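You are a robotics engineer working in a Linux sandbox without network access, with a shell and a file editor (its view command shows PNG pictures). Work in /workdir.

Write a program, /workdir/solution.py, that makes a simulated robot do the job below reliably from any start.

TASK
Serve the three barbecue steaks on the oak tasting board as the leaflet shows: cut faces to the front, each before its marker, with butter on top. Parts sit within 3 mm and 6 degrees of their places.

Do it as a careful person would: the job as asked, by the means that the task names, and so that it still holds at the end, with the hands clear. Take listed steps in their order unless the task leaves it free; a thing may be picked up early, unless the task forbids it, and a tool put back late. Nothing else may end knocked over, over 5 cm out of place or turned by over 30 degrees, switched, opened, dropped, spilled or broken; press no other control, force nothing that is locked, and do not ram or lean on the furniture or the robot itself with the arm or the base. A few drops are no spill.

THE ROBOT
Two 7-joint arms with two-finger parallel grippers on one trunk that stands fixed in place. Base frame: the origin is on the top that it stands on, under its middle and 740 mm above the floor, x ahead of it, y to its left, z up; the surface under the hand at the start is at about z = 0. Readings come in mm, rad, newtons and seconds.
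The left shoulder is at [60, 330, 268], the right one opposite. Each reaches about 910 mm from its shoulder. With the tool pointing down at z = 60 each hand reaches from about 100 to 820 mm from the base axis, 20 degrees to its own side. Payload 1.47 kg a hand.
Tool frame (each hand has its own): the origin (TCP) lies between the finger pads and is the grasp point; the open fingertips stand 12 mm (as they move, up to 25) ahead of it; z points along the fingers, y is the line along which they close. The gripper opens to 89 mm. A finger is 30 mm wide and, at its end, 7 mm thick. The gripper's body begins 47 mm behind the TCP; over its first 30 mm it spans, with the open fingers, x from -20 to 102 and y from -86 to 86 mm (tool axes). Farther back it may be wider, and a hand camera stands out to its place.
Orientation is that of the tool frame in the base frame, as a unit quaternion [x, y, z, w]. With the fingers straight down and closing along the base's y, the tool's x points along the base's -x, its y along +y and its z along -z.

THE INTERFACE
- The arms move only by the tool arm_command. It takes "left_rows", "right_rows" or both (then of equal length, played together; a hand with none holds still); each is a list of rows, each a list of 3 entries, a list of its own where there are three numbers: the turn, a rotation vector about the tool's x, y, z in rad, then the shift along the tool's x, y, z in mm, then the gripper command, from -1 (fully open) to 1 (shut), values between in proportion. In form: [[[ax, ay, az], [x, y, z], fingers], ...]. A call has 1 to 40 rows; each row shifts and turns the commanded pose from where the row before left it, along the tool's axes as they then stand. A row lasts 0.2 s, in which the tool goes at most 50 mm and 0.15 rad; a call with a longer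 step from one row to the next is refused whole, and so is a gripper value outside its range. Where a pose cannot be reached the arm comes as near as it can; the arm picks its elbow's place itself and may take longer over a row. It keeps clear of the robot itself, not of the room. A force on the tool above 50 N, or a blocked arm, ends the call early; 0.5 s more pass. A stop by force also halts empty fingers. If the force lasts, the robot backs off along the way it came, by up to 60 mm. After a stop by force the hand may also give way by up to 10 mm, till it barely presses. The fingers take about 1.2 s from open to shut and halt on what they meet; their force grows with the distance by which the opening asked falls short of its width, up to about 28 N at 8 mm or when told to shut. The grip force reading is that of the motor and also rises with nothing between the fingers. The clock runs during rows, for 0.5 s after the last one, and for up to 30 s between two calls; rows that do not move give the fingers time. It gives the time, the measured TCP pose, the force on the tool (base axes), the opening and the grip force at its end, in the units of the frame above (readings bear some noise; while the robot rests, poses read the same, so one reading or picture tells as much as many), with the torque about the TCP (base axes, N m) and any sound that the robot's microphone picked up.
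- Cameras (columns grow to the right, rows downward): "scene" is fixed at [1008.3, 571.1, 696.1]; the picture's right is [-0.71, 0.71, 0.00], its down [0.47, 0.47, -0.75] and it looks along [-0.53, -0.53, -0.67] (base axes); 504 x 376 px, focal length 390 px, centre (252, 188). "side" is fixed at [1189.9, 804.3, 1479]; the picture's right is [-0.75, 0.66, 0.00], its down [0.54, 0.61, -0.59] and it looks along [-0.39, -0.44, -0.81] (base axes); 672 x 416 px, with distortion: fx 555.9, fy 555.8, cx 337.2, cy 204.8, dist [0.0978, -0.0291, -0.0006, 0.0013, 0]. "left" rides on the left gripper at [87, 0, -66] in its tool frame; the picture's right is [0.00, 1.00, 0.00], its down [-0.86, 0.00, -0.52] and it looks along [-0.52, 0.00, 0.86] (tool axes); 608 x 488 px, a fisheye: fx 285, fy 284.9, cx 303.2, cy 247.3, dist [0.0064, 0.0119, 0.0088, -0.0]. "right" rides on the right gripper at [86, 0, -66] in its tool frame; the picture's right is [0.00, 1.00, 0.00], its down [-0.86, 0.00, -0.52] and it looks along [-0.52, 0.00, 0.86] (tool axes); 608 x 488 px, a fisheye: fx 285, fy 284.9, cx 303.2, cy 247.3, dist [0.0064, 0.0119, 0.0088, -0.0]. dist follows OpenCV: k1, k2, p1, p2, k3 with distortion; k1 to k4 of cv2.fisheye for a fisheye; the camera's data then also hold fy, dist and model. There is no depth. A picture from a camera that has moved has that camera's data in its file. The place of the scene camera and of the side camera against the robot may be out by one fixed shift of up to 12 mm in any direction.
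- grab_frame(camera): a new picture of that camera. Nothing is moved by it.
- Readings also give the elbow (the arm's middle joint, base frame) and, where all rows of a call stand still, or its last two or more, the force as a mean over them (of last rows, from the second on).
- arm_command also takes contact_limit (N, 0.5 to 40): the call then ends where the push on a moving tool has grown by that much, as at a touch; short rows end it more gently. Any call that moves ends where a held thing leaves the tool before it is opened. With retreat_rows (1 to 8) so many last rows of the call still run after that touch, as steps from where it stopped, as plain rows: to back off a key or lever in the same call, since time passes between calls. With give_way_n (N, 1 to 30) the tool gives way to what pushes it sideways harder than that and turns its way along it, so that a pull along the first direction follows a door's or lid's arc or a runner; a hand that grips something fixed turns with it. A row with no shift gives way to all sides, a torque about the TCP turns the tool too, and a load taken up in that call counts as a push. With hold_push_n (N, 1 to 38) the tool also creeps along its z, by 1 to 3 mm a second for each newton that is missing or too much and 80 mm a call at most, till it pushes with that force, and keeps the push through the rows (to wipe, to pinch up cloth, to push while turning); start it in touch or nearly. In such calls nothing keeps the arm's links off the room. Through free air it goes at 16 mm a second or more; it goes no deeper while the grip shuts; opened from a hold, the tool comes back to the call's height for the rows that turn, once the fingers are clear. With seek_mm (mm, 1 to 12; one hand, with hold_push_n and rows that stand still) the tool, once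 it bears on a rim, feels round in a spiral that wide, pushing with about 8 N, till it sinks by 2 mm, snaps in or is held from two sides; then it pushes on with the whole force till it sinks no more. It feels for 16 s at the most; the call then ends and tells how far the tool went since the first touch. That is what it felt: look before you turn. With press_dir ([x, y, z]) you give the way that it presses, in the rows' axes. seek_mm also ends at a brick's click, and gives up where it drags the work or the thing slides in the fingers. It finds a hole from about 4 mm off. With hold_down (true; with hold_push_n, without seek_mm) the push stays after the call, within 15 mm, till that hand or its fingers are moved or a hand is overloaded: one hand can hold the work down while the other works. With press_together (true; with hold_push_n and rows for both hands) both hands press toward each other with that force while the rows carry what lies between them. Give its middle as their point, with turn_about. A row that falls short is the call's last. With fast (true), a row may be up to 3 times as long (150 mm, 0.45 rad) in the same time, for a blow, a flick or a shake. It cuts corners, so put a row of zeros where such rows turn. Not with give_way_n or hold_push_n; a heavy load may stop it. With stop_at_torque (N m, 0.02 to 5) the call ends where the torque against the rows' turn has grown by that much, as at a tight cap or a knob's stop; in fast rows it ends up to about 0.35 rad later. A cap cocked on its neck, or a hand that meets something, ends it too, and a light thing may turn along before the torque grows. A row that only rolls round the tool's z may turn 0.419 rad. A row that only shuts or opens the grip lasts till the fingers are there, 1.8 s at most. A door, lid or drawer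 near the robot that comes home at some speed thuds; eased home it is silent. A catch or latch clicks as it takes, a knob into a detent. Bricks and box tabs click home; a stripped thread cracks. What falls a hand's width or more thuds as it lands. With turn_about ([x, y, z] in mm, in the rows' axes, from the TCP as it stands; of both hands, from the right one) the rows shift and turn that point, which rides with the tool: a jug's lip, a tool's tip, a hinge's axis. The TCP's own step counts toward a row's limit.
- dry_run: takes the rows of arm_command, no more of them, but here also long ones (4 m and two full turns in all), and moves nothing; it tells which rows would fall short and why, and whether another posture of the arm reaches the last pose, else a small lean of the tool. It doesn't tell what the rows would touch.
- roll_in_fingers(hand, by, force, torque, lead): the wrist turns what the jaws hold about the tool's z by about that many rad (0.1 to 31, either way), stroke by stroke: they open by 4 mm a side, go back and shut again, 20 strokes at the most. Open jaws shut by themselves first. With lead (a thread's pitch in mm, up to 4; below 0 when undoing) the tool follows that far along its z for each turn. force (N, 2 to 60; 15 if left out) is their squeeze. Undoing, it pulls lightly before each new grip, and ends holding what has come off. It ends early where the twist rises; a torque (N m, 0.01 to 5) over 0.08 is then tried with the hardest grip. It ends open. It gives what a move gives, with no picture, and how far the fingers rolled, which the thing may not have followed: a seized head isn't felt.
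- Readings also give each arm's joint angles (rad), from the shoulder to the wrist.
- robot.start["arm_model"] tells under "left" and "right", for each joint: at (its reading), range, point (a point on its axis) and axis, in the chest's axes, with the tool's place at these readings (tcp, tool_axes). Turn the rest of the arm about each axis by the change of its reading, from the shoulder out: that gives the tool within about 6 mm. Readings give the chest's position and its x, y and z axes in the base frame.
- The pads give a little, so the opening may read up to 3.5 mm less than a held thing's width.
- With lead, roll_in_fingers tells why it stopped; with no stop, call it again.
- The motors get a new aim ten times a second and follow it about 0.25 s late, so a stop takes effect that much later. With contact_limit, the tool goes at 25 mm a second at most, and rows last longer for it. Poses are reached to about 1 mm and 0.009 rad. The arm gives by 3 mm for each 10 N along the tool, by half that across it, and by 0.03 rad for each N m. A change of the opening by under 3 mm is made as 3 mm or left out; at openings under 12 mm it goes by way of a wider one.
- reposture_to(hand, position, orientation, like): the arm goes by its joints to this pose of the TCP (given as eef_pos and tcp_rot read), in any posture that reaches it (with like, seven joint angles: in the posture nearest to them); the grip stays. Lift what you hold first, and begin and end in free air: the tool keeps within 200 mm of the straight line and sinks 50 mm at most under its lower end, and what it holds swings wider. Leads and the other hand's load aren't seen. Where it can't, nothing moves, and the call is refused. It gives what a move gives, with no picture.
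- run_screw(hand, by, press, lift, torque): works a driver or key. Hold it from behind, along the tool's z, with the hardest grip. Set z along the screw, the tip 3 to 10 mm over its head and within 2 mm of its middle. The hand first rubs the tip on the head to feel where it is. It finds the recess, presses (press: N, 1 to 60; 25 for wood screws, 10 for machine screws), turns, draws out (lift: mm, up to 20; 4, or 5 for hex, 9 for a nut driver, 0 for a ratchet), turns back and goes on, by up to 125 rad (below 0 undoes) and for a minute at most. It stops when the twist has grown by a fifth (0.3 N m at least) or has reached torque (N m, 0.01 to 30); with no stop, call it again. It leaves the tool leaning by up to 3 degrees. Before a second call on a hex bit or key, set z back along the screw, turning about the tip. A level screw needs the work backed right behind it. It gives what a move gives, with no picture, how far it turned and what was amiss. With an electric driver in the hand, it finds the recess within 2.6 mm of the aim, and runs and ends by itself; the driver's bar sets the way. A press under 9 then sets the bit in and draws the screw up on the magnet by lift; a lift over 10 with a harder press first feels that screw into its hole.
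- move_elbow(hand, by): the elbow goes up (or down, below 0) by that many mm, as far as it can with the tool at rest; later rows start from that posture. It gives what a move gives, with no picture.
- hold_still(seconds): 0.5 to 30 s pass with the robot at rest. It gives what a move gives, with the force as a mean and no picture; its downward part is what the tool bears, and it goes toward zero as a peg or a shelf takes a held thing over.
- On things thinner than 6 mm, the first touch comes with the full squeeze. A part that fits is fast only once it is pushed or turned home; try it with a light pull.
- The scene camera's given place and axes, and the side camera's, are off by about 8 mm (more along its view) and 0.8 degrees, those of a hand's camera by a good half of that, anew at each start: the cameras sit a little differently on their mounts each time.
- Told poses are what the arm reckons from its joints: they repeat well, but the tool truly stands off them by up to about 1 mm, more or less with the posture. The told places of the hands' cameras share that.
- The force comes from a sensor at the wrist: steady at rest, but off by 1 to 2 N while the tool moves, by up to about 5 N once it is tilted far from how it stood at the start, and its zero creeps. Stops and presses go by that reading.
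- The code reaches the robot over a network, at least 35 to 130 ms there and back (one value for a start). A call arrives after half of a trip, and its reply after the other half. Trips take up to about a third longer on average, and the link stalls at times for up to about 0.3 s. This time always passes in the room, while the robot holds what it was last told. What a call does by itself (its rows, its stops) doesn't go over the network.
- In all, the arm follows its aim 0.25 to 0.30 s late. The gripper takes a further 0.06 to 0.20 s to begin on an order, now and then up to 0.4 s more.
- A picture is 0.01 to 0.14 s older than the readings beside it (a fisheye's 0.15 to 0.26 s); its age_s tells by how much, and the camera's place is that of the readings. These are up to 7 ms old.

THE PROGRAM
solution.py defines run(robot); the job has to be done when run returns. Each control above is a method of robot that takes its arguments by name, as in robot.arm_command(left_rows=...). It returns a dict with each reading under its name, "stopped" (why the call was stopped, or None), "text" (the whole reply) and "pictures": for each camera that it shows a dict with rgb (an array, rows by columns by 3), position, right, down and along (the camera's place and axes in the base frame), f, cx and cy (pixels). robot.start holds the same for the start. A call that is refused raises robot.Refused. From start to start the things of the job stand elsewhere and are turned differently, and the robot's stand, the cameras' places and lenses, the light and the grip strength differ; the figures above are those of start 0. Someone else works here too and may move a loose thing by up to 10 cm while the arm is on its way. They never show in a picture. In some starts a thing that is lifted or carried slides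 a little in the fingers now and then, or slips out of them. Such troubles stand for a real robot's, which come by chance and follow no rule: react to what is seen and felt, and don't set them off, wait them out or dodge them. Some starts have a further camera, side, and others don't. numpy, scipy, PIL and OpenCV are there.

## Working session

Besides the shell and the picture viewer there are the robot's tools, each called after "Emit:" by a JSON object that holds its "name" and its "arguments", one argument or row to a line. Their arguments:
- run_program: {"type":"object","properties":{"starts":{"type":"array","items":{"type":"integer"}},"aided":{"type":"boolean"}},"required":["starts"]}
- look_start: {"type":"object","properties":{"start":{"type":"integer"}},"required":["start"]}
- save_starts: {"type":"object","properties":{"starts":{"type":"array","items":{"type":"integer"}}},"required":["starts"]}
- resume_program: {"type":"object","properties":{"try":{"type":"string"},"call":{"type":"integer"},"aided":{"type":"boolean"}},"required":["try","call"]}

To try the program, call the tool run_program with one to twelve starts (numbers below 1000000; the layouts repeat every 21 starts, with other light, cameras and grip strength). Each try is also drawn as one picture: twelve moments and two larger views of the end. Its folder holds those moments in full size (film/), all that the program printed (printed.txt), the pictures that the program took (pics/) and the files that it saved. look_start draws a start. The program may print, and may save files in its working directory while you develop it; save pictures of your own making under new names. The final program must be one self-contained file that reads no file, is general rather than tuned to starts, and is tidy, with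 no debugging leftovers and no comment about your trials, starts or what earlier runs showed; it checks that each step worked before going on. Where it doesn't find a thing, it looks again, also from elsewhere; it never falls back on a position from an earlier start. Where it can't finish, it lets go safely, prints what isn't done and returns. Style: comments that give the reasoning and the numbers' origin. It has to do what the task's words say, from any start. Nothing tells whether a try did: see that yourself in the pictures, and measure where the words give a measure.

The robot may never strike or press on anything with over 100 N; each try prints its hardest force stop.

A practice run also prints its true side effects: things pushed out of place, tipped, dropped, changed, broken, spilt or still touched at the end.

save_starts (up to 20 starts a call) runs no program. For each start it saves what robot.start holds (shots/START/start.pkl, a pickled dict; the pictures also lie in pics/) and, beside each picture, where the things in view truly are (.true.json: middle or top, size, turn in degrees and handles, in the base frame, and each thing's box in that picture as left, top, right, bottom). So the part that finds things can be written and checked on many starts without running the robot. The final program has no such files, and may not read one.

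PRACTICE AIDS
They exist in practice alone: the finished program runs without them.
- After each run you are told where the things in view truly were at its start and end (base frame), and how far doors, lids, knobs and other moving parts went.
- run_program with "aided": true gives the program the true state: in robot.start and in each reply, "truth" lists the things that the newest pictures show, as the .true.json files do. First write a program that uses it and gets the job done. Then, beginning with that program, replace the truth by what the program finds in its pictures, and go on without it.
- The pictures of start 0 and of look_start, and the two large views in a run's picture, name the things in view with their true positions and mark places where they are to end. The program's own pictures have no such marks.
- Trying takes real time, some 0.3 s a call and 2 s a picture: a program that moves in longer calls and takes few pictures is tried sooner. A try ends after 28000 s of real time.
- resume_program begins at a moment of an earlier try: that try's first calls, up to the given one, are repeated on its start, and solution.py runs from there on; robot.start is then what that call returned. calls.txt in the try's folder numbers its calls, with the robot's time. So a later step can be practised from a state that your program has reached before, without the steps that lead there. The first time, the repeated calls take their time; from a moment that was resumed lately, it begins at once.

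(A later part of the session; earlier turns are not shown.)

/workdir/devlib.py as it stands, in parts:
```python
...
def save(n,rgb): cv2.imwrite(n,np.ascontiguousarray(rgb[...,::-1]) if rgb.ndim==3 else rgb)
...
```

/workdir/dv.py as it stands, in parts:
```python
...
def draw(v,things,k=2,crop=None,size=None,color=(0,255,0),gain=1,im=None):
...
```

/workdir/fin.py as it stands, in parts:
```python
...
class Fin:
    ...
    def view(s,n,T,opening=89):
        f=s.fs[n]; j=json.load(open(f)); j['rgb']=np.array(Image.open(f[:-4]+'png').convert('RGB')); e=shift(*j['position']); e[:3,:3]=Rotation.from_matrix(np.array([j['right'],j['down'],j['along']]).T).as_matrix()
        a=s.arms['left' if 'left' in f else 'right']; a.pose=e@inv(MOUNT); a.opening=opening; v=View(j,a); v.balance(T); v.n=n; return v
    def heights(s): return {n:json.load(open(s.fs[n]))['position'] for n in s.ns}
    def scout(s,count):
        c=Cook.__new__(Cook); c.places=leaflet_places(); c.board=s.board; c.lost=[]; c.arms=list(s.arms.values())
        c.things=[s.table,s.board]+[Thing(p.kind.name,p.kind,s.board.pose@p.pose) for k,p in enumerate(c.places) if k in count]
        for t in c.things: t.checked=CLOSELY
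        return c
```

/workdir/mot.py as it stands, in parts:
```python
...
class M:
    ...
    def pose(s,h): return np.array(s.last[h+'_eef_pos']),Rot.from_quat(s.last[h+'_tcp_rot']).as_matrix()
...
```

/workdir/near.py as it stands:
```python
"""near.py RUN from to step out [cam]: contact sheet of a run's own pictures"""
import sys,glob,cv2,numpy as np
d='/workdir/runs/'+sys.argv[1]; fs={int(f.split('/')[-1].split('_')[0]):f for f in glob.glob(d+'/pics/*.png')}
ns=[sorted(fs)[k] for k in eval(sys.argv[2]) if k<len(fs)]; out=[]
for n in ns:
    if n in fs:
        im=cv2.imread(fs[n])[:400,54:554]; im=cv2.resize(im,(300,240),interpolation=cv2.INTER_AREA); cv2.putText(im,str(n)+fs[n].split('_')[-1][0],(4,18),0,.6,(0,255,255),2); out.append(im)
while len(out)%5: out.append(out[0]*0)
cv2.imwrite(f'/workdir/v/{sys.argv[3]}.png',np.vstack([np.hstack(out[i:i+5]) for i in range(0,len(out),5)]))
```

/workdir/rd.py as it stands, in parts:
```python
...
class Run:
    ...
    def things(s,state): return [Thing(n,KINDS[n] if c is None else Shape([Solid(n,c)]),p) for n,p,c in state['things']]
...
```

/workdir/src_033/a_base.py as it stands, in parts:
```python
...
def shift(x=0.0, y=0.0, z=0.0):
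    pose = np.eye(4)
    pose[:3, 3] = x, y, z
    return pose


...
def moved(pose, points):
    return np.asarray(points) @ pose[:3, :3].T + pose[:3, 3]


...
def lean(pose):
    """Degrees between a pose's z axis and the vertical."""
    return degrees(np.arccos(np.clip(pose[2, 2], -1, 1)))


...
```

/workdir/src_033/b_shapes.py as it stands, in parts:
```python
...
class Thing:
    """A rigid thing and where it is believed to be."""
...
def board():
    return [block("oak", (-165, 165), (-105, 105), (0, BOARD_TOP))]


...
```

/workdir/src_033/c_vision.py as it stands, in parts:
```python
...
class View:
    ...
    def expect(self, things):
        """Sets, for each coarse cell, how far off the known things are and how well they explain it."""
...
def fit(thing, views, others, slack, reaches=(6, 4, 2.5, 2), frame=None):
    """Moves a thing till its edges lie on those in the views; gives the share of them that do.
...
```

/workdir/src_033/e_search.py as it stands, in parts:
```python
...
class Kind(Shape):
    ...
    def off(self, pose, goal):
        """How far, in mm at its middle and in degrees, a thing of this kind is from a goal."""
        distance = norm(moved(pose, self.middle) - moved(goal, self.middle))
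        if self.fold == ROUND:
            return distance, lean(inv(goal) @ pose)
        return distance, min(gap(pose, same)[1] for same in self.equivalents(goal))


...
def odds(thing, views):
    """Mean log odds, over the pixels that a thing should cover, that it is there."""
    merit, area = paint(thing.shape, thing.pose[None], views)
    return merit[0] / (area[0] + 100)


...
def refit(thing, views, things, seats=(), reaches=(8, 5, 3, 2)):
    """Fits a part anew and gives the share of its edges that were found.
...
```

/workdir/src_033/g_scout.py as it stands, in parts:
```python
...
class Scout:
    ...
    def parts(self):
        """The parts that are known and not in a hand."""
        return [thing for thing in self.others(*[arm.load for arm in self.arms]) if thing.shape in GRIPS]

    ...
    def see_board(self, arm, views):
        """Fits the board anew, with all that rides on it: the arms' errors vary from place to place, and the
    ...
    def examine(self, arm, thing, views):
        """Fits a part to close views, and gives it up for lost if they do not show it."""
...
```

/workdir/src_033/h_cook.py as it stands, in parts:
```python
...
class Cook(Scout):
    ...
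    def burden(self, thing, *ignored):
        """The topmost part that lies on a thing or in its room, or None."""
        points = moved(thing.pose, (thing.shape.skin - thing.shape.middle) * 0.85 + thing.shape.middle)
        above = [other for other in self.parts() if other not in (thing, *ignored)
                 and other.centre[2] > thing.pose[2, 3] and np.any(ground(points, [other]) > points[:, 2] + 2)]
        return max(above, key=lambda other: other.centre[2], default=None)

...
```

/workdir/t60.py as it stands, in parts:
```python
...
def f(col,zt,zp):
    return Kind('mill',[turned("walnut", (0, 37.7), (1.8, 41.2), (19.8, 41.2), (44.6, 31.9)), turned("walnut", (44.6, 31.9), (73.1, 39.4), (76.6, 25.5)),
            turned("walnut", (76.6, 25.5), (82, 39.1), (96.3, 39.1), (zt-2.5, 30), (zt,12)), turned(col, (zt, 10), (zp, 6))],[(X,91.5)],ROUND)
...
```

```bash
cd /workdir && python - <<'EOF'
import glob
ns=sorted({int(f.split('/')[-1].split('_')[0]) for f in glob.glob('/workdir/runs/033_start346/pics/*.png')})
print(ns.index(621),ns.index(769))
EOF
python near.py 033_start346 "range(84,104)" n346b; sed -n 621,660p runs/033_start346/calls.txt | tr '\n' ';'
```

```text
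97 123
621 998.4 s arm_command;622 1000.1 s arm_command;623 1001.8 s arm_command;624 1003.4 s arm_command;625 1005.6 s arm_command;626 1006.7 s hold_still;627 1006.9 s grab_frame;628 1008.8 s arm_command;629 1009.9 s hold_still;630 1010.1 s grab_frame;631 1014.3 s arm_command;632 1019.6 s arm_command;633 1020.8 s hold_still;634 1020.9 s grab_frame;635 1024.9 s arm_command;636 1026.0 s hold_still;637 1026.2 s grab_frame;638 1030.2 s arm_command;639 1031.3 s hold_still;640 1031.4 s grab_frame;641 1035.3 s arm_command;642 1036.6 s reposture_to;643 1037.8 s reposture_to;644 1039.0 s reposture_to;645 1041.1 s arm_command;646 1043.9 s arm_command;647 1045.0 s hold_still;648 1045.2 s grab_frame;649 1047.0 s arm_command;650 1048.1 s hold_still;651 1048.2 s grab_frame;652 1050.8 s arm_command;653 1053.1 s arm_command;654 1054.7 s arm_command;655 1056.4 s arm_command;656 1060.4 s arm_command;657 1061.6 s hold_still;658 1061.7 s grab_frame;659 1063.6 s arm_command;660 1064.7 s arm_command;
```

View /workdir/v/n346b.png

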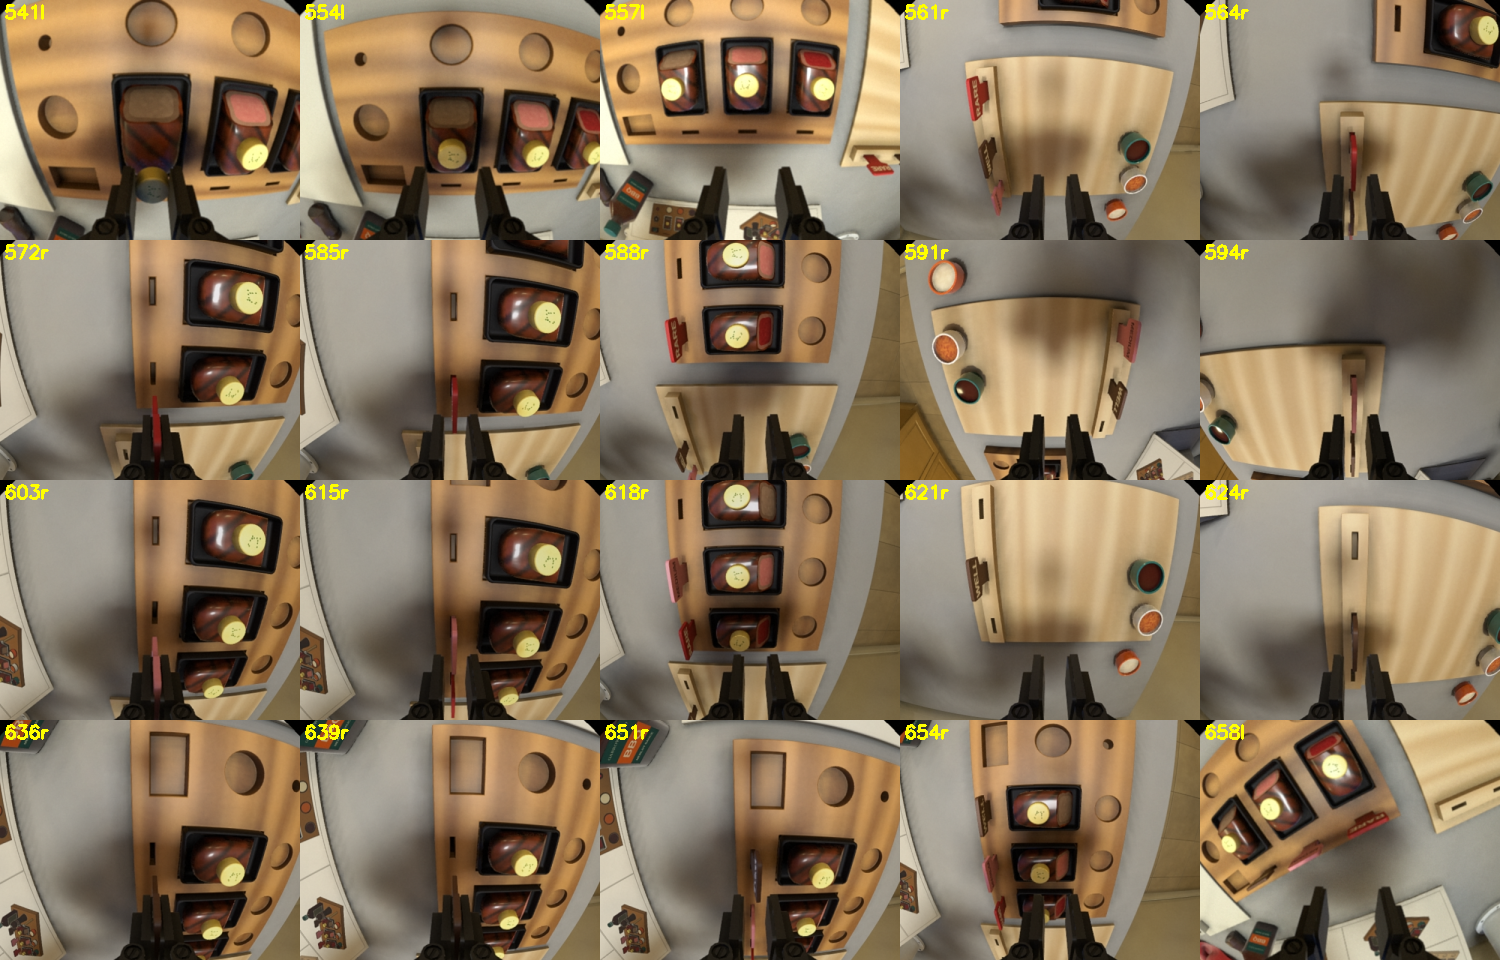

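```bash
cd /workdir && export OMP_NUM_THREADS=1 OPENBLAS_NUM_THREADS=1; cat > t70.py <<'EOF'
from fin import *
F=Fin('033_start346',(543,14,91)); c=F.scout(range(12)); t=c.things[-1]; print(t.name)
V=[F.view(n,c.things,16) for n in (651,654)]
B0=c.board.pose
print('board',c.see_board(V[0].arm,V),(inv(B0)@c.board.pose)[:3,3])
p0=t.pose
for dz in (0,0,0,2):
    t.pose=shift(z=dz)@p0
    others,seats=c.others(t),c.seats(t.shape)
    for v in V: v.expect(others)
    g=Thing(t.name,t.shape,t.pose); sh=refit(g,V,others,seats); print('refit',sh,odds(g,V),[odds(g,[v]) for v in V],t.shape.off(g.pose,p0))
    try: c.examine(V[0].arm,t,V)
    except Trouble as e: print(e); c.things.append(t)
    print('  ->',t.shape.off(t.pose,p0),moved(inv(c.board.pose),t.centre),lean(t.pose),[odds(t,[v]) for v in V],getattr(c.burden(t),'name',None))
save('m346',np.hstack([draw(v,[t],2)[200:900,200:1000] for v in V]))
EOF
python t70.py 2>&1 | tail; grep -n "def save" -A4 devlib.py
```

```text
well marker
Traceback (most recent call last):
  File "/workdir/t70.py", line 5, in <module>
    print('board',c.see_board(V[0].arm,V),(inv(B0)@c.board.pose)[:3,3])
                  ~~~~~~~~~~~^^^^^^^^^^^^
  File "/workdir/src/g_scout.py", line 194, in see_board
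    log("board", share=share, moved=inv(self.board.pose) @ seen.pose)
    ^^^
NameError: name 'log' is not defined
39:def save(n,rgb): cv2.imwrite(n,np.ascontiguousarray(rgb[...,::-1]) if rgb.ndim==3 else rgb)
40-def shots(run):
41-    return [pickle.load(open(f,'rb')) for f in sorted(glob.glob(f'runs/{run}*/shot*.pkl'))]
42-def grid(ims,cols):
43-    h=max(i.shape[0] for i in ims); w=max(i.shape[1] for i in ims)
```

```bash
cd /workdir && export OMP_NUM_THREADS=1 OPENBLAS_NUM_THREADS=1; echo "def log(*a,**k): pass" >> fin.py; sed -i "s#save('m346'#save('v/m346.png'#" t70.py; python t70.py 2>&1 | tail
```

```text
well marker
Traceback (most recent call last):
  File "/workdir/t70.py", line 5, in <module>
    print('board',c.see_board(V[0].arm,V),(inv(B0)@c.board.pose)[:3,3])
                  ~~~~~~~~~~~^^^^^^^^^^^^
  File "/workdir/src/g_scout.py", line 194, in see_board
    log("board", share=share, moved=inv(self.board.pose) @ seen.pose)
    ^^^
NameError: name 'log' is not defined
```

```bash
cd /workdir && export OMP_NUM_THREADS=1 OPENBLAS_NUM_THREADS=1; sed -i '$d' fin.py; echo "log=lambda *a,**k: None" >> rd.py; python t70.py 2>&1 | tail
```

```text
well marker
board True [-5.4   2.9   0.45]
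refit 0.5332757245440771 -0.33497061295608777 [np.float64(-0.4487615546150948), np.float64(-0.20550066766575897)] (np.float64(2.32108992706955), 5.093923787347634)
  -> (np.float64(68.38428152364231), 94.79927744814198) [-5.3  34.35 26.83] 74.58905269609495 [np.float64(0.3201066959476589), np.float64(1.675170634050995)] dish
refit 0.5378421768101472 -0.33774175830153497 [np.float64(-0.45248284215366597), np.float64(-0.20766116155437073)] (np.float64(2.370874571729188), 5.035296023986979)
  -> (np.float64(62.40376128588132), 104.4992687982571) [ 2.2  35.23 42.9 ] 98.05747273473878 [np.float64(-0.49094637457564877), np.float64(1.1017170600951969)] None
refit 0.5371703225442408 -0.3350323238778872 [np.float64(-0.4476576189174657), np.float64(-0.20697223070575058)] (np.float64(2.3710645867693088), 5.049647179803289)
  -> (np.float64(2.3778878802624144), 5.036924980310669) [37.82 83.83 38.52] 5.050035370497406 [np.float64(-0.45265154832763277), np.float64(-0.20764778897249023)] None
refit 0.5375146537842199 -0.3378322058773235 [np.float64(-0.45265154832763277), np.float64(-0.20764778897249023)] (np.float64(2.3778878802624144), 5.036924980310669)
  -> (np.float64(2.376950085943377), 5.045734778758831) [37.83 83.84 38.5 ] 5.059016955644344 [np.float64(-0.44772010123735856), np.float64(-0.20698891271921616)] None
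```

```bash
cd /workdir && export OMP_NUM_THREADS=1 OPENBLAS_NUM_THREADS=1; cat > t71.py <<'EOF'
from fin import *
for run,b,k in (('033_start340',(476,-13,94),3),('033_start345',(516,1,87),15)):
    F=Fin(run,b); c=F.scout(range(18)); t=c.things[2+k]; H=F.heights()
    print(run,' '.join(f"{n}{'l' if 'left' in F.fs[n] else 'r'}:{H[n][2]:.0f}" for n in F.ns[-24:]))
    p0=inv(c.board.pose)@t.pose
    V=[F.view(n,c.things) for n in F.ns[-7:-4]]; c.examine(V[0].arm,t,V); print(t.name,'round',moved(inv(c.board.pose),t.centre)-moved(p0,t.shape.middle),t.shape.off(t.pose,c.board.pose@p0))
    V=[F.view(n,c.things) for n in F.ns[-4:]]; c.see_board(V[0].arm,V)
    for t in c.parts():
        seen=Thing(t.name,t.shape,t.pose); sh=fit(seen,V,c.others(t),(2,2,.05,.01,.01,3),(5,3,2)); print(f'{t.name} {sh:.2f} {t.shape.off(seen.pose,t.pose)[0]:.1f}/{t.shape.off(seen.pose,t.pose)[1]:.1f}',end=' | ')
    print()
F=Fin('033_start348',(540,-6,88)); H=F.heights(); print(' '.join(f"{k}={n}{'l' if 'left' in F.fs[n] else 'r'}:{H[n][2]:.0f}" for k,n in list(enumerate(F.ns))[-45:]))
EOF
python t71.py 2>&1 | tail -12
```

```text
033_start340 826r:307 829r:306 832r:306 835r:183 839r:183 842r:184 845r:305 848r:306 851r:306 854r:306 858l:254 861l:254 864l:255 873r:306 876r:306 879r:306 882r:306 885r:183 888r:183 891r:184 894r:305 897r:305 900r:306 903r:305
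rare steak round [-0.01  1.71 -0.01] (np.float64(1.710516402305982), 0.6664945436126261)
dish 0.80 0.2/0.1 | dish 0.80 0.1/0.1 | dish 0.86 0.4/0.2 | rare steak 0.39 1.6/2.3 | medium steak 0.51 0.9/2.0 | well steak 0.44 0.7/0.5 | butter 0.72 0.5/0.0 | butter 0.78 0.5/0.0 | butter 0.78 1.7/0.0 | rare marker 0.66 0.5/0.1 | medium marker 0.66 0.5/0.1 | well marker 0.62 2.4/0.2 | barbecue dip 0.56 0.2/0.0 | chili dip 0.64 0.6/0.0 | horseradish dip 0.61 0.4/0.0 | bottle 0.52 0.6/3.6 | mill 0.51 0.1/0.0 | brush 0.52 0.6/0.0 | 
033_start345 835l:307 838l:306 841l:307 844l:226 847l:226 850l:226 857l:308 861l:307 864l:306 867l:308 870l:226 873l:226 876l:226 879l:306 882l:307 885l:308 888l:307 891l:226 894l:226 898l:226 901l:307 904l:306 907l:307 910l:307
bottle round [ 0.51 -0.15 -0.38] (np.float64(0.6564598126296777), 0.068013064449856)
dish 0.65 0.3/0.1 | dish 0.80 0.4/0.3 | dish 0.75 0.1/0.1 | rare steak 0.30 1.1/0.1 | medium steak 0.35 0.6/1.2 | well steak 0.42 1.7/0.4 | butter 0.77 0.6/0.0 | butter 0.73 1.8/0.0 | butter 0.77 1.2/0.0 | rare marker 0.61 0.7/1.0 | medium marker 0.62 2.3/0.9 | well marker 0.52 0.7/0.3 | barbecue dip 0.41 1.4/0.0 | chili dip 0.57 0.6/0.0 | horseradish dip 0.59 0.3/0.0 | bottle 0.48 0.5/4.9 | mill 0.41 0.8/0.0 | brush 0.43 1.0/0.0 | 
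102=671r:139 103=682r:142 104=694r:153 105=698r:203 106=701r:305 107=704r:305 108=707r:304 109=710r:305 110=722l:186 111=725l:137 112=728l:257 113=731l:206 114=739l:194 115=748l:215 116=751l:266 117=754l:183 118=757l:133 119=766l:119 120=778l:133 121=784l:182 122=787l:188 123=795l:180 124=804l:161 125=818l:163 126=833l:162 127=836l:161 128=862l:193 129=869l:185 130=889l:122 131=905l:135 132=909l:265 133=912l:265 134=915l:215 135=926l:207 136=938l:215 137=941l:264 138=947l:292 139=950l:242 140=963l:244 141=975l:235 142=978l:283 143=985r:306 144=988r:305 145=991r:305 146=997r:305
```

```bash
cd /workdir && python near.py 033_start348 "range(118,138)" n348; awk '$1>=745 && $1<=860 {printf "%s:%s:%s ", $1,$2,substr($4,1,3)}' runs/033_start348/calls.txt | head -c 2500; grep -v -E "arm_command$|hold_still$|grab_frame$|reposture_to$" runs/033_start348/calls.txt | head
```

```text
745:1265.3:arm 746:1270.9:arm 747:1272.0:hol 748:1272.1:gra 749:1274.3:arm 750:1276.4:arm 751:1277.3:arm 752:1278.2:arm 753:1279.0:arm 754:1279.9:arm 755:1281.8:arm 756:1283.5:arm 757:1300.7:arm 758:1301.9:hol 759:1303.5:arm 760:1305.5:arm 761:1306.6:hol 762:1306.7:gra 763:1308.7:arm 764:1311.0:arm 765:1311.9:arm 766:1312.7:arm 767:1313.6:arm 768:1314.5:arm 769:1316.5:arm 770:1318.0:arm 771:1335.3:arm 772:1336.4:hol 773:1338.1:arm 774:1340.0:arm 775:1341.2:hol 776:1341.3:gra 777:1343.4:arm 778:1344.5:hol 779:1344.6:gra 780:1347.1:arm 781:1349.2:arm 782:1350.0:arm 783:1350.9:arm 784:1351.8:arm 785:1352.6:arm 786:1354.7:arm 787:1356.2:arm 788:1373.5:arm 789:1374.6:hol 790:1376.3:arm 791:1379.7:arm 792:1380.8:rep 793:1381.9:rep 794:1384.6:arm 795:1389.4:arm 796:1390.8:arm 797:1392.5:arm 798:1412.4:arm 799:1413.6:rep 800:1414.7:rep 801:1415.8:rep 802:1418.3:arm 803:1419.4:hol 804:1419.5:gra 805:1421.1:arm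 806:1422.2:rep 807:1423.2:rep 808:1424.4:rep 809:1426.5:arm 810:1427.6:hol 811:1427.7:gra 812:1430.1:arm 813:1432.7:arm 814:1433.6:arm 815:1434.5:arm 816:1435.3:arm 817:1436.2:arm 818:1437.9:arm 819:1439.5:arm 820:1443.3:arm 821:1445.9:rep 822:1447.1:hol 823:1448.8:arm 824:1450.6:arm 825:1452.7:rep 826:1454.1:rep 827:1455.5:rep 828:1457.7:arm 829:1458.8:hol 830:1458.9:gra 831:1460.9:arm 832:1463.2:arm 833:1465.1:arm 834:1466.5:arm 835:1469.8:arm 836:1471.5:arm 837:1473.2:arm 838:1474.7:arm 839:1476.0:rep 840:1476.8:rep 841:1479.2:rep 842:1480.0:rep 843:1481.0:rep 844:1482.3:arm 845:1483.4:hol 846:1483.5:gra 847:1486.5:arm 848:1487.6:hol 849:1487.7:gra 850:1495.9:arm 851:1497.0:hol 852:1497.1:gra 853:1499.5:arm 854:1500.6:hol 855:1500.7:gra 856:1504.2:arm 857:1507.1:arm 858:1508.0:arm 859:1508.8:arm 860:1509.7:arm 
```

View /workdir/v/n348.png

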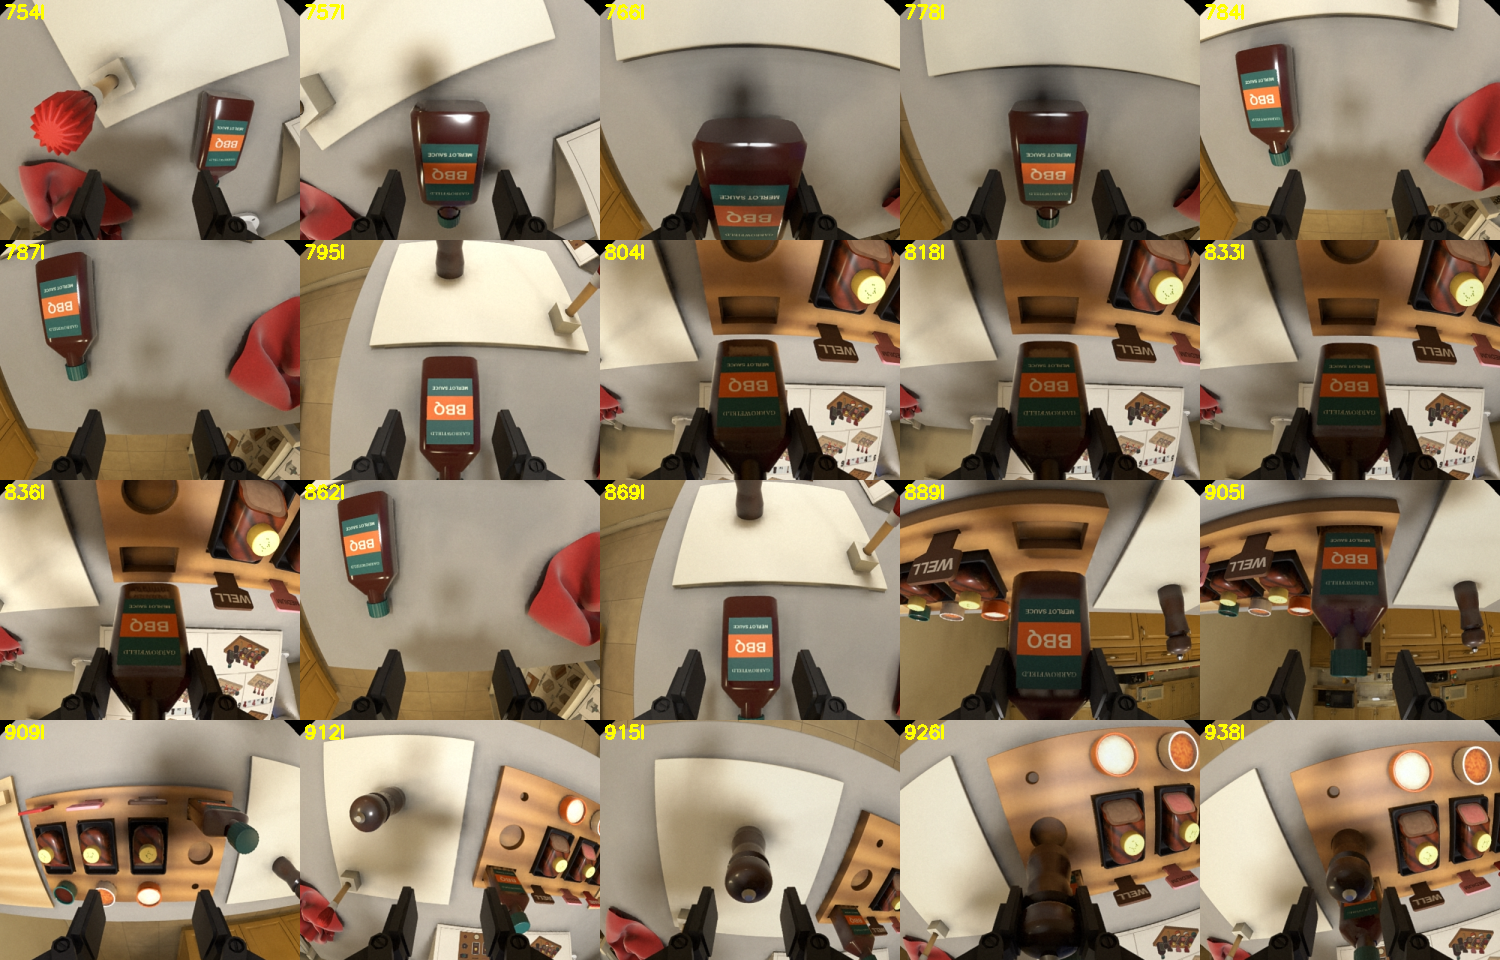

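```bash
cd /workdir && python near.py 033_start347 "range(112,172,2)" n347b
```

```text
(no output)
```

View /workdir/v/n347b.png

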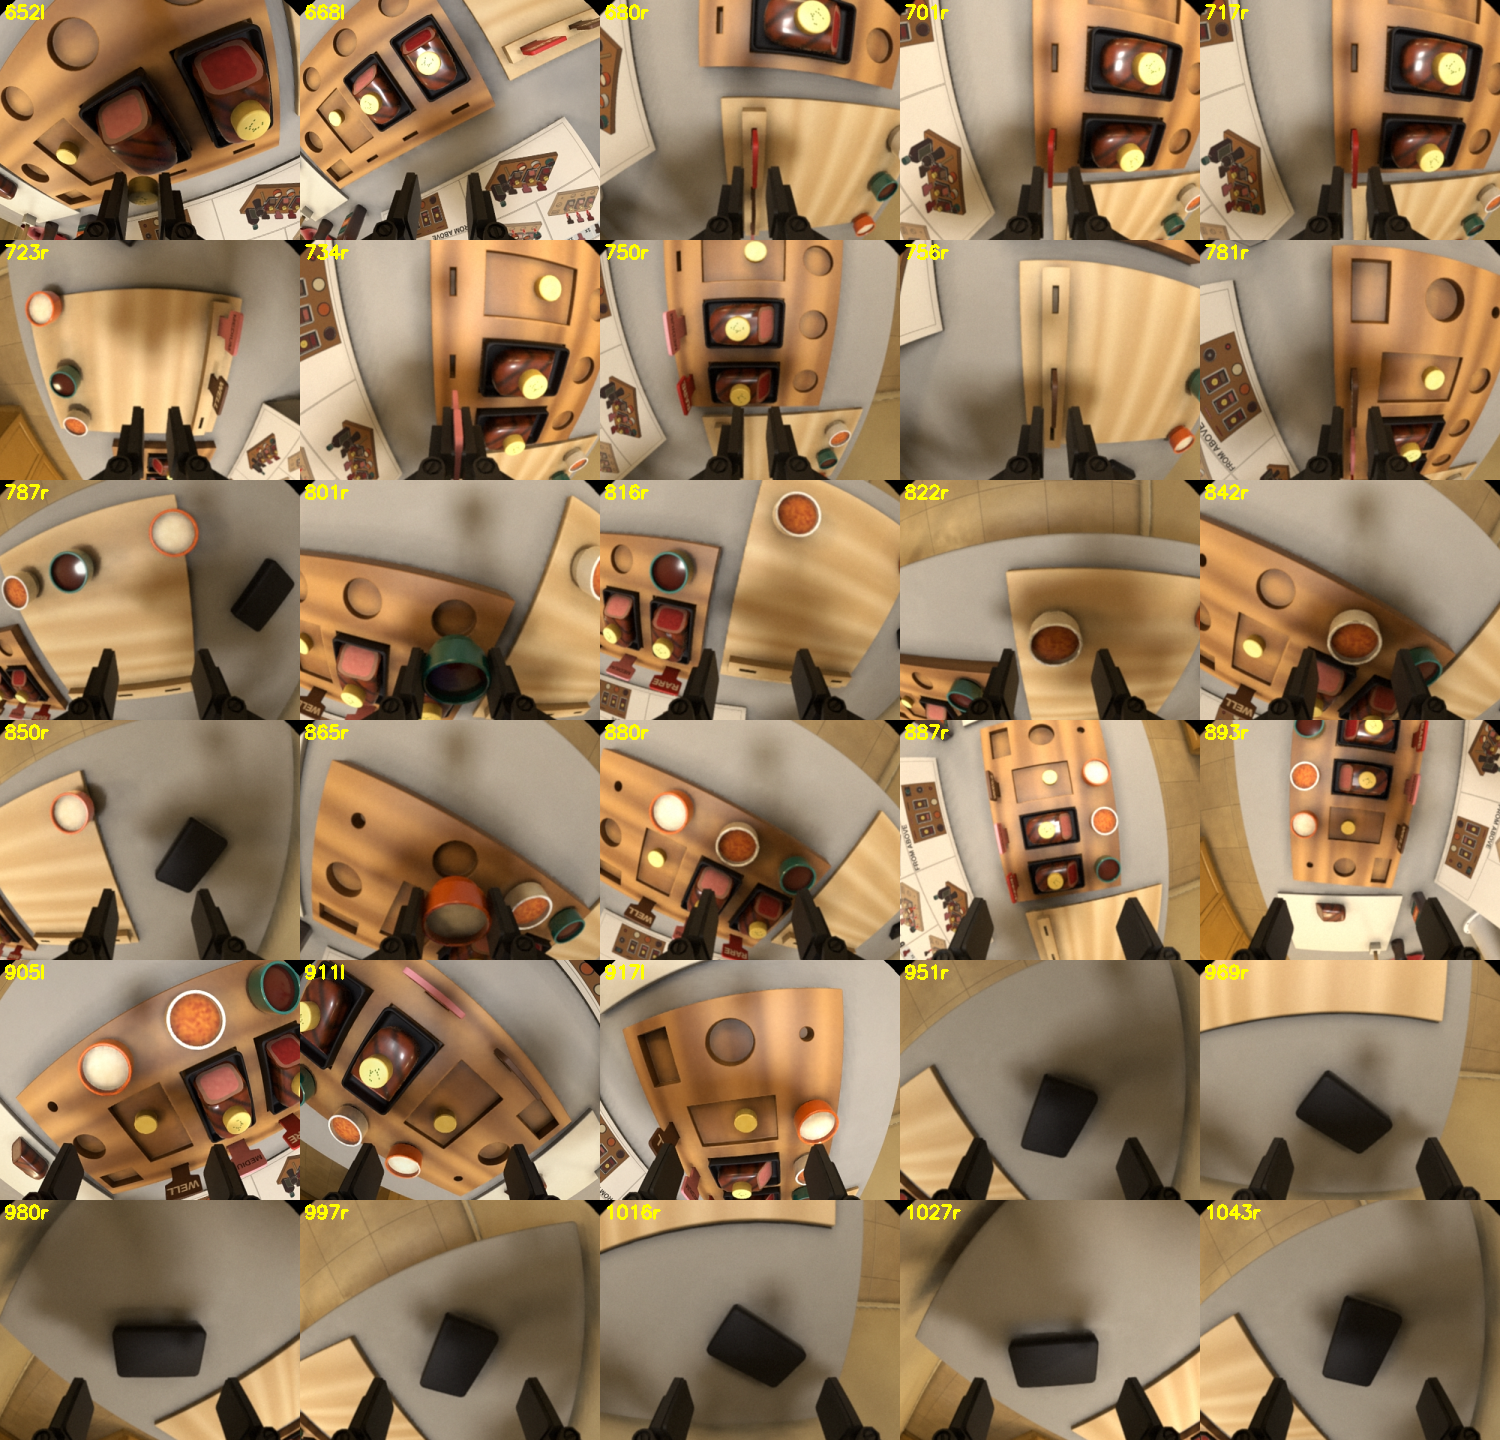

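```bash
cd /workdir && for r in 02[5-9] 03[0-3]; do :; done; grep -h "slipped" runs/02[5-9]_*/printed.txt runs/03[0-3]_*/printed.txt | sed 's/rare\|medium\|well\|barbecue\|chili\|horseradish//' | sort | uniq -c; echo; for d in runs/028_* runs/029_* runs/033_*; do n=$(grep -c slipped $d/printed.txt); [ $n -gt 0 ] && echo "${d#runs/} $(grep slipped $d/printed.txt | awk '{print ($3=="slipped"?$2:$3)}' | tr '\n' ' ')"; done; cat mock.py | head -70; wc -l mock2.py; cat ed.py
```

```text
      7 the  dip slipped out of the fingers
      3 the  marker slipped out of the fingers
     14 the  steak slipped out of the fingers
      4 the bottle slipped out of the fingers
      6 the brush slipped out of the fingers
      6 the butter slipped out of the fingers
     10 the dish slipped out of the fingers
     16 the mill slipped out of the fingers

028_start301 butter mill 
028_start308 steak steak marker 
029_start313 marker 
033_start342 butter 
033_start343 steak 
033_start345 dish steak 
033_start346 dish butter mill mill mill mill 
033_start347 dish steak butter dish dish dish dish dish steak steak steak steak steak steak 
033_start348 butter 
# kinematic mock: planner + logic on the 21 layouts, vision stubbed
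exec(open('/workdir/dv.py').read())
VERB='-v' in sys.argv
def log(tag,**kw):
    if tag=='route': M.last=kw
    if tag=='trouble': print('  TROUBLE',kw['text'])
class Mock:
    class Refused(Exception): pass
    def __init__(s,start):
        s.start=dict(start); s.r={k:v for k,v in start.items() if k!='pictures'}; s.r['stopped']=None
        s.k={h:Arm(s,h) for h in('left','right')}; s.t=0; s.minroom=(1e9,''); s.bad=[]; s.nrep=0; s.j2=0; s.j7=0
    def reply(s):
        for h,a in s.k.items():
            s.r[h+'_eef_pos']=a.pose[:3,3].tolist(); s.r[h+'_tcp_rot']=Rotation.from_matrix(a.pose[:3,:3]).as_quat().tolist(); s.r[h+'_joint angles']=a.joints.tolist(); s.r[h+'_opening']=a.opening
        return dict(s.r)
    def watch(s,h):
        a=s.k[h]; c=[x for x in s.cook.arms if x.side==h][0]; a.fence=c.fence; r=a.elbow_room(a.joints); s.minroom=min(s.minroom,(r,f'{h} {s.last["thing"].name if s.last else ""} {a.pose[:3,3].round()} q{a.joints.round(2)}'))
        s.j2=min(s.j2,a.joints[1]); s.j7=max(s.j7,abs(a.joints[6]))
        e=gap(a.chain(a.joints)[0],a.pose)
        if e[0]>4 or abs(a.joints[6])>3.03: s.bad.append(f'{h} short {e[0]:.0f} at {a.pose[:3,3].round()} q{a.joints.round(2)}')
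    def arm_command(s,left_rows=None,right_rows=None,contact_limit=None,**kw):
        h='left' if left_rows else 'right'; a=s.k[h]; c=[x for x in s.cook.arms if x.side==h][0]; s.r['stopped']=None; rows=left_rows or right_rows; assert len(rows)<=40; a.pose0=a.pose[2,3]
        for t,d,g in rows:
            assert norm(t)<=.15 and norm(d)<=50 and -1<=g<=1,(t,d,g)
            new=a.pose@shift(*d)@turn(t); s.t+=.2
            if contact_limit and c.asked==0 and not c.load and new[2,3]<a.pose0-30: s.r['stopped']='touch'; break
            if contact_limit and c.load and (new@c.held)[2,3]<s.goalz:
                a.pose=shift(z=s.goalz-(new@c.held)[2,3])@new; s.r['stopped']='touch'; break
            a.pose=new; a.joints=a.drift(a.joints,[a.pose]); s.watch(h); w=(1-g)/2*89; G=s.grip
            a.opening=(G.shut+1.7 if G.soft else G.width) if G and abs(w-G.shut)<.01 else w
        s.t+=.6; return s.reply()
    def hold_still(s,seconds): s.t+=seconds; s.r['stopped']=None; return s.reply()
    def reposture_to(s,hand,position,orientation,like):
        a=s.k[hand]; a.pose=shift(*position); a.pose[:3,:3]=Rotation.from_quat(orientation).as_matrix(); a.joints=a.drift(np.array(like),[a.pose]*3); s.nrep+=1; s.t+=1; return s.reply()
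class C(Cook):
    def survey(s):
        for arm in s.arms: arm.reposture(arm.home,arm.posture(arm.home))
        n=[len(s.look_over_side(a)) for a in s.arms]; s.board=[t for t in T if t.name=='board'][0]; s.things=[T[0],s.board]
        for a in s.arms: M.k[a.side].fence=a.fence=moved([t for t in T if t.name=='leaflet'][0].pose,LEAFLET_EDGES)
        s.arms[1].wall=-T[0].shape.low[1]
        n+=[len(s.look_over_board(a)) for a in s.arms[::-1]]
        if sum(n)<16: print('  views',n)
        s.things=list(T); s.lost=[]
    def look(s,arm,pose=None):
        if pose is not None: s.move(arm,pose)
        M.t+=1; return 1
    def examine(s,arm,thing,views):
        if len(views)<2: print('  few views',thing.name,len(views))
        thing.checked=max(thing.checked,CLOSELY)
        if thing.shape is BUTTER and 20<lean(thing.pose)<60 and thing in s.moved: thing.pose=shift(*thing.centre[:2],ground(thing.centre[None],s.others(thing))[0])
    def sight(s,*a): pass
    def compare(s,*a): pass
    def see_board(s,*a): return True
    def review(s): s.look_over_board(s.nearer_arm(s.board.centre))
    def lower(s,arm,grip,goal,depth): M.goalz=goal[2,3]; return super().lower(arm,grip,goal,depth)
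    def pick(s,rt):
        M.grip=rt.grip; s.moved.append(rt.thing)
        if VERB or rt.cost>2.5 or not rt.place: OUT.append(f"{rt.thing.name} {rt.cost:.1f} {rt.arm.side[0]} {180-lean(rt.start@rt.tool):.0f}/{180-lean(rt.goal@rt.tool):.0f} w{rt.grip.width}"+('' if rt.place else f' ->{rt.goal[0,3]:.0f},{rt.goal[1,3]:.0f} l{lean(rt.goal):.0f}'))
        super().pick(rt)
for n in [int(a) for a in sys.argv[1:] if a!='-v']:
    V,A,D,T=loadfound(n); t0=time.time(); OUT=[]
    for t in T:
        if t.shape in GRIPS: refit(t,best_views(V,t.centre,5),T,(),(3,2,2))
    M=Mock(D['start']); M.grip=None; M.last=None; c=M.cook=C(M); c.moved=[]; c.work()
    print(n,f'cpu {time.time()-t0:.0f}s sim {M.t:.0f}s rep {M.nrep} j2 {M.j2:.2f} j7 {M.j7:.2f} room {M.minroom[0]:.0f}',M.minroom[1] if M.minroom[0]<8 else '','|',' | '.join(OUT),len(M.bad),M.bad[:2],flush=True)
67 mock2.py
def sub(f,a,b):
    f='/workdir/src/'+f if '/' not in f else f
    s=open(f).read(); assert s.count(a)==1,(f,a[:60],s.count(a)); open(f,'w').write(s.replace(a,b))
```

```bash
cd /workdir && grep -n "log(" src/g_scout.py src/h_cook.py | cut -c1-150; sed -n '/def examine(self/,/def examine_from_round/p' src/g_scout.py; cat mock2.py
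```

```text
src/g_scout.py:168:        log("find", found=found, lost=[thing.name for thing in self.lost], views=views)
src/g_scout.py:194:        log("board", share=share, moved=inv(self.board.pose) @ seen.pose)
src/g_scout.py:237:        log("examine", thing=guess, marks=[item[0] for item in guesses], odds=[odds(guess, [view]) for view in views],
src/g_scout.py:260:            log("review", thing=thing.name, share=share, distance=distance, angle=angle, views=views)
src/h_cook.py:129:            log("touched", z=arm.pose[2, 3] - tool[2, 3], force=arm.force)
src/h_cook.py:132:        log("grip", thing=thing, miss=(inv(tool) @ arm.pose)[:3, 3], opening=arm.opening, squeeze=arm.squeeze, force=arm.force)
src/h_cook.py:165:        log("sight", thing=thing, marks=[guesses[0][0], guesses[best][0]], slid=(inv(frame) @ guesses[best][1] @ inv(thing.pose) @ f
src/h_cook.py:182:        log("lower", miss=(arm.load.pose[:3, 3] - goal[:3, 3]), depth=depth)
src/h_cook.py:185:        log("felt", left=left(), force=arm.force, stopped=bool(arm.stopped))
src/h_cook.py:194:                log("tapped", aside=aside, left=left(), force=arm.force)
src/h_cook.py:199:                log("pressed", left=left(), force=arm.force, stopped=bool(arm.stopped))
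src/h_cook.py:202:                log("sought", left=left(), force=arm.force, off=arm.load.pose[:3, 3] - goal[:3, 3])
src/h_cook.py:250:                log("trouble", text=str(trouble), opening=arm.opening, thing=thing)
src/h_cook.py:289:        log("slid", thing=thing, tool=tool, step=step, now=arm.pose, force=arm.force)
src/h_cook.py:308:            log("route", thing=thing, cost=route.cost, arm=arm.side, tool=tool, to=route.goal @ route.tool, width=route.grip.width, 
src/h_cook.py:359:                log("trouble", text=str(trouble))
    def examine(self, arm, thing, views):
        """Fits a part to close views, and gives it up for lost if they do not show it."""
        if not views or self.on_board(thing) and not self.see_board(arm, views):
            raise Trouble(f"the {thing.name} could not be checked")
        kind, others, seats = thing.shape, self.others(thing), self.seats(thing.shape)
        for view in views:
            view.expect(others)

        def mark(guess):
            return refit(guess, views, others, seats) + 0.2 * odds(guess, views), guess

        # From afar, a small part's tilt can be taken wrongly, so it is also looked for afresh unless it clearly rests
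        # in a seat. Where no pocket holds it, it may do so as far off as a dish leaves a steak room for.
        guesses = [mark(Thing(kind.name, kind, thing.pose))]
        seated = any(kind.off(guesses[0][1].pose, seat)[0] < (3 if pocket or lean(guesses[0][1].pose) > 2 else 7)
                     for seat, pocket in seats)
        if not (seated and guesses[0][0] > 0.5):
            region = thing.centre[:2] - 30, thing.centre[:2] + 30
            guesses += map(mark, search([kind], views, others, region, thing.fallen or guesses[0][0] < 0.55))
        best, guess = max(guesses, key=lambda item: item[0])
        log("examine", thing=guess, marks=[item[0] for item in guesses], odds=[odds(guess, [view]) for view in views],
            change=kind.off(guess.pose, thing.pose), at=inv(self.board.pose) @ guess.pose, views=views,
            names=[odds(Thing(other.name, other, guess.pose), views) for family in FAMILIES if kind in family for other in family])
        # Glossy parts mirror the board and the hand casts a shadow, so colours count only where they flatly disagree.
        if best < (0.25 if kind in TALL else 0.35) or min(odds(guess, [view]) for view in views) < -2:
            self.lose(thing)
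            raise Trouble(f"the {thing.name} is not where it was")
        thing.pose, thing.checked = guess.pose, max(thing.checked, CLOSELY)
        if kind is BUTTER:
            turn_flecks_up(thing, views)

    def examine_from_round(self, thing):
# kinematic mock: planner + logic on the 21 layouts, vision stubbed
exec(open('/workdir/dv.py').read())
VERB='-v' in sys.argv
def log(tag,**kw):
    if tag=='route': M.last=kw
    if tag=='trouble': print('  TROUBLE',kw['text'])
class Mock:
    class Refused(Exception): pass
    def __init__(s,start):
        s.start=dict(start); s.r={k:v for k,v in start.items() if k!='pictures'}; s.r['stopped']=None
        s.k={h:Arm(s,h) for h in('left','right')}; s.t=0; s.minroom=(1e9,''); s.bad=[]; s.nrep=0; s.j2=0; s.j7=0
    def reply(s):
        for h,a in s.k.items():
            s.r[h+'_eef_pos']=a.pose[:3,3].tolist(); s.r[h+'_tcp_rot']=Rotation.from_matrix(a.pose[:3,:3]).as_quat().tolist(); s.r[h+'_joint angles']=a.joints.tolist(); s.r[h+'_opening']=a.opening
        return dict(s.r)
    def watch(s,h):
        a=s.k[h]; c=[x for x in s.cook.arms if x.side==h][0]; a.fence=c.fence; r=a.elbow_room(a.joints); s.minroom=min(s.minroom,(r,f'{h} {s.last["thing"].name if s.last else ""} {a.pose[:3,3].round()} q{a.joints.round(2)}'))
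        s.j2=min(s.j2,a.joints[1]); s.j7=max(s.j7,abs(a.joints[6]))
        e=gap(a.chain(a.joints)[0],a.pose)
        if e[0]>4 or abs(a.joints[6])>3.03: s.bad.append(f'{h} short {e[0]:.0f} at {a.pose[:3,3].round()} q{a.joints.round(2)}')
    def arm_command(s,left_rows=None,right_rows=None,contact_limit=None,**kw):
        h='left' if left_rows else 'right'; a=s.k[h]; c=[x for x in s.cook.arms if x.side==h][0]; s.r['stopped']=None; rows=left_rows or right_rows; assert len(rows)<=40; a.pose0=a.pose[2,3]
        for t,d,g in rows:
            assert norm(t)<=.15 and norm(d)<=50 and -1<=g<=1,(t,d,g)
            new=a.pose@shift(*d)@turn(t); s.t+=.2
            if contact_limit and c.asked==0 and not c.load and new[2,3]<a.pose0-30: s.r['stopped']='touch'; break
            if contact_limit and c.load and (new@c.held)[2,3]<s.goalz:
                a.pose=shift(z=s.goalz-(new@c.held)[2,3])@new; s.r['stopped']='touch'; break
            a.pose=new; a.joints=a.drift(a.joints,[a.pose]); s.watch(h); w=(1-g)/2*89; G=s.grip
            a.opening=(G.shut+1.7 if G.soft else G.width) if G and abs(w-G.shut)<.01 else w
        s.t+=.6; return s.reply()
    def hold_still(s,seconds): s.t+=seconds; s.r['stopped']=None; return s.reply()
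    def reposture_to(s,hand,position,orientation,like):
        a=s.k[hand]; a.pose=shift(*position); a.pose[:3,:3]=Rotation.from_quat(orientation).as_matrix(); a.joints=a.drift(np.array(like),[a.pose]*3); s.nrep+=1; s.t+=1; return s.reply()
class C(Cook):
    def survey(s):
        for arm in s.arms: arm.reposture(arm.home,arm.posture(arm.home))
        n=[len(s.look_over_side(a)) for a in s.arms]; s.board=[t for t in T if t.name=='board'][0]; s.things=[T[0],s.board]
        for a in s.arms: M.k[a.side].fence=a.fence=moved([t for t in T if t.name=='leaflet'][0].pose,LEAFLET_EDGES)
        s.arms[1].wall=-T[0].shape.low[1]
        n+=[len(s.look_over_board(a)) for a in s.arms[::-1]]
        if sum(n)<16: print('  views',n)
        s.things=list(T); s.lost=[]
    def look(s,arm,pose=None):
        if pose is not None: s.move(arm,pose)
        M.t+=1; return 1
    def examine(s,arm,thing,views):
        if len(views)<2: print('  few views',thing.name,len(views))
        thing.checked=max(thing.checked,CLOSELY)
        if thing.shape is BUTTER and 20<lean(thing.pose)<60 and thing in s.moved: thing.pose=shift(*thing.centre[:2],ground(thing.centre[None],s.others(thing))[0])
    def sight(s,*a): pass
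    def compare(s,*a): pass
    def see_board(s,*a): return True
    def review(s): s.look_over_board(s.nearer_arm(s.board.centre))
    def lower(s,arm,grip,goal,depth): M.goalz=goal[2,3]; return super().lower(arm,grip,goal,depth)
    def pick(s,rt):
        M.grip=rt.grip; s.moved.append(rt.thing)
        if VERB or rt.cost>2.5 or not rt.place: OUT.append(f"{rt.thing.name} {rt.cost:.1f} {rt.arm.side[0]} {180-lean(rt.start@rt.tool):.0f}/{180-lean(rt.goal@rt.tool):.0f} w{rt.grip.width}"+('' if rt.place else f' ->{rt.goal[0,3]:.0f},{rt.goal[1,3]:.0f} l{lean(rt.goal):.0f}'))
        super().pick(rt)
for n in [int(a) for a in sys.argv[1:] if a!='-v']:
    V,A,D,T=loadfound(n); t0=time.time(); OUT=[]
    for t in T:
        if t.shape in GRIPS: refit(t,best_views(V,t.centre,5),T,(),(3,2,2))
    M=Mock(D['start']); M.grip=None; M.last=None; c=M.cook=C(M); c.moved=[]; c.work()
    for k in (5,11,14):
        OUT.append(f'** {c.places[k].kind.name}'); t=c.served(c.places[k]); t.pose=c.board.pose@shift(0,-3.5,0)@inv(c.board.pose)@t.pose; c.complete(c.places); OUT.append('OK' if all(map(c.served,c.places)) else 'FAILED')
    print(n,f'cpu {time.time()-t0:.0f}s sim {M.t:.0f}s rep {M.nrep} j2 {M.j2:.2f} j7 {M.j7:.2f} room {M.minroom[0]:.0f}',M.minroom[1] if M.minroom[0]<8 else '','|',' | '.join(x if x[0] in '*OF' else x.split()[0]+('>' if '->' in x else '') for x in OUT[[o[:2] for o in OUT].index('**'):]),len(M.bad),M.bad[:2],flush=True)
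```

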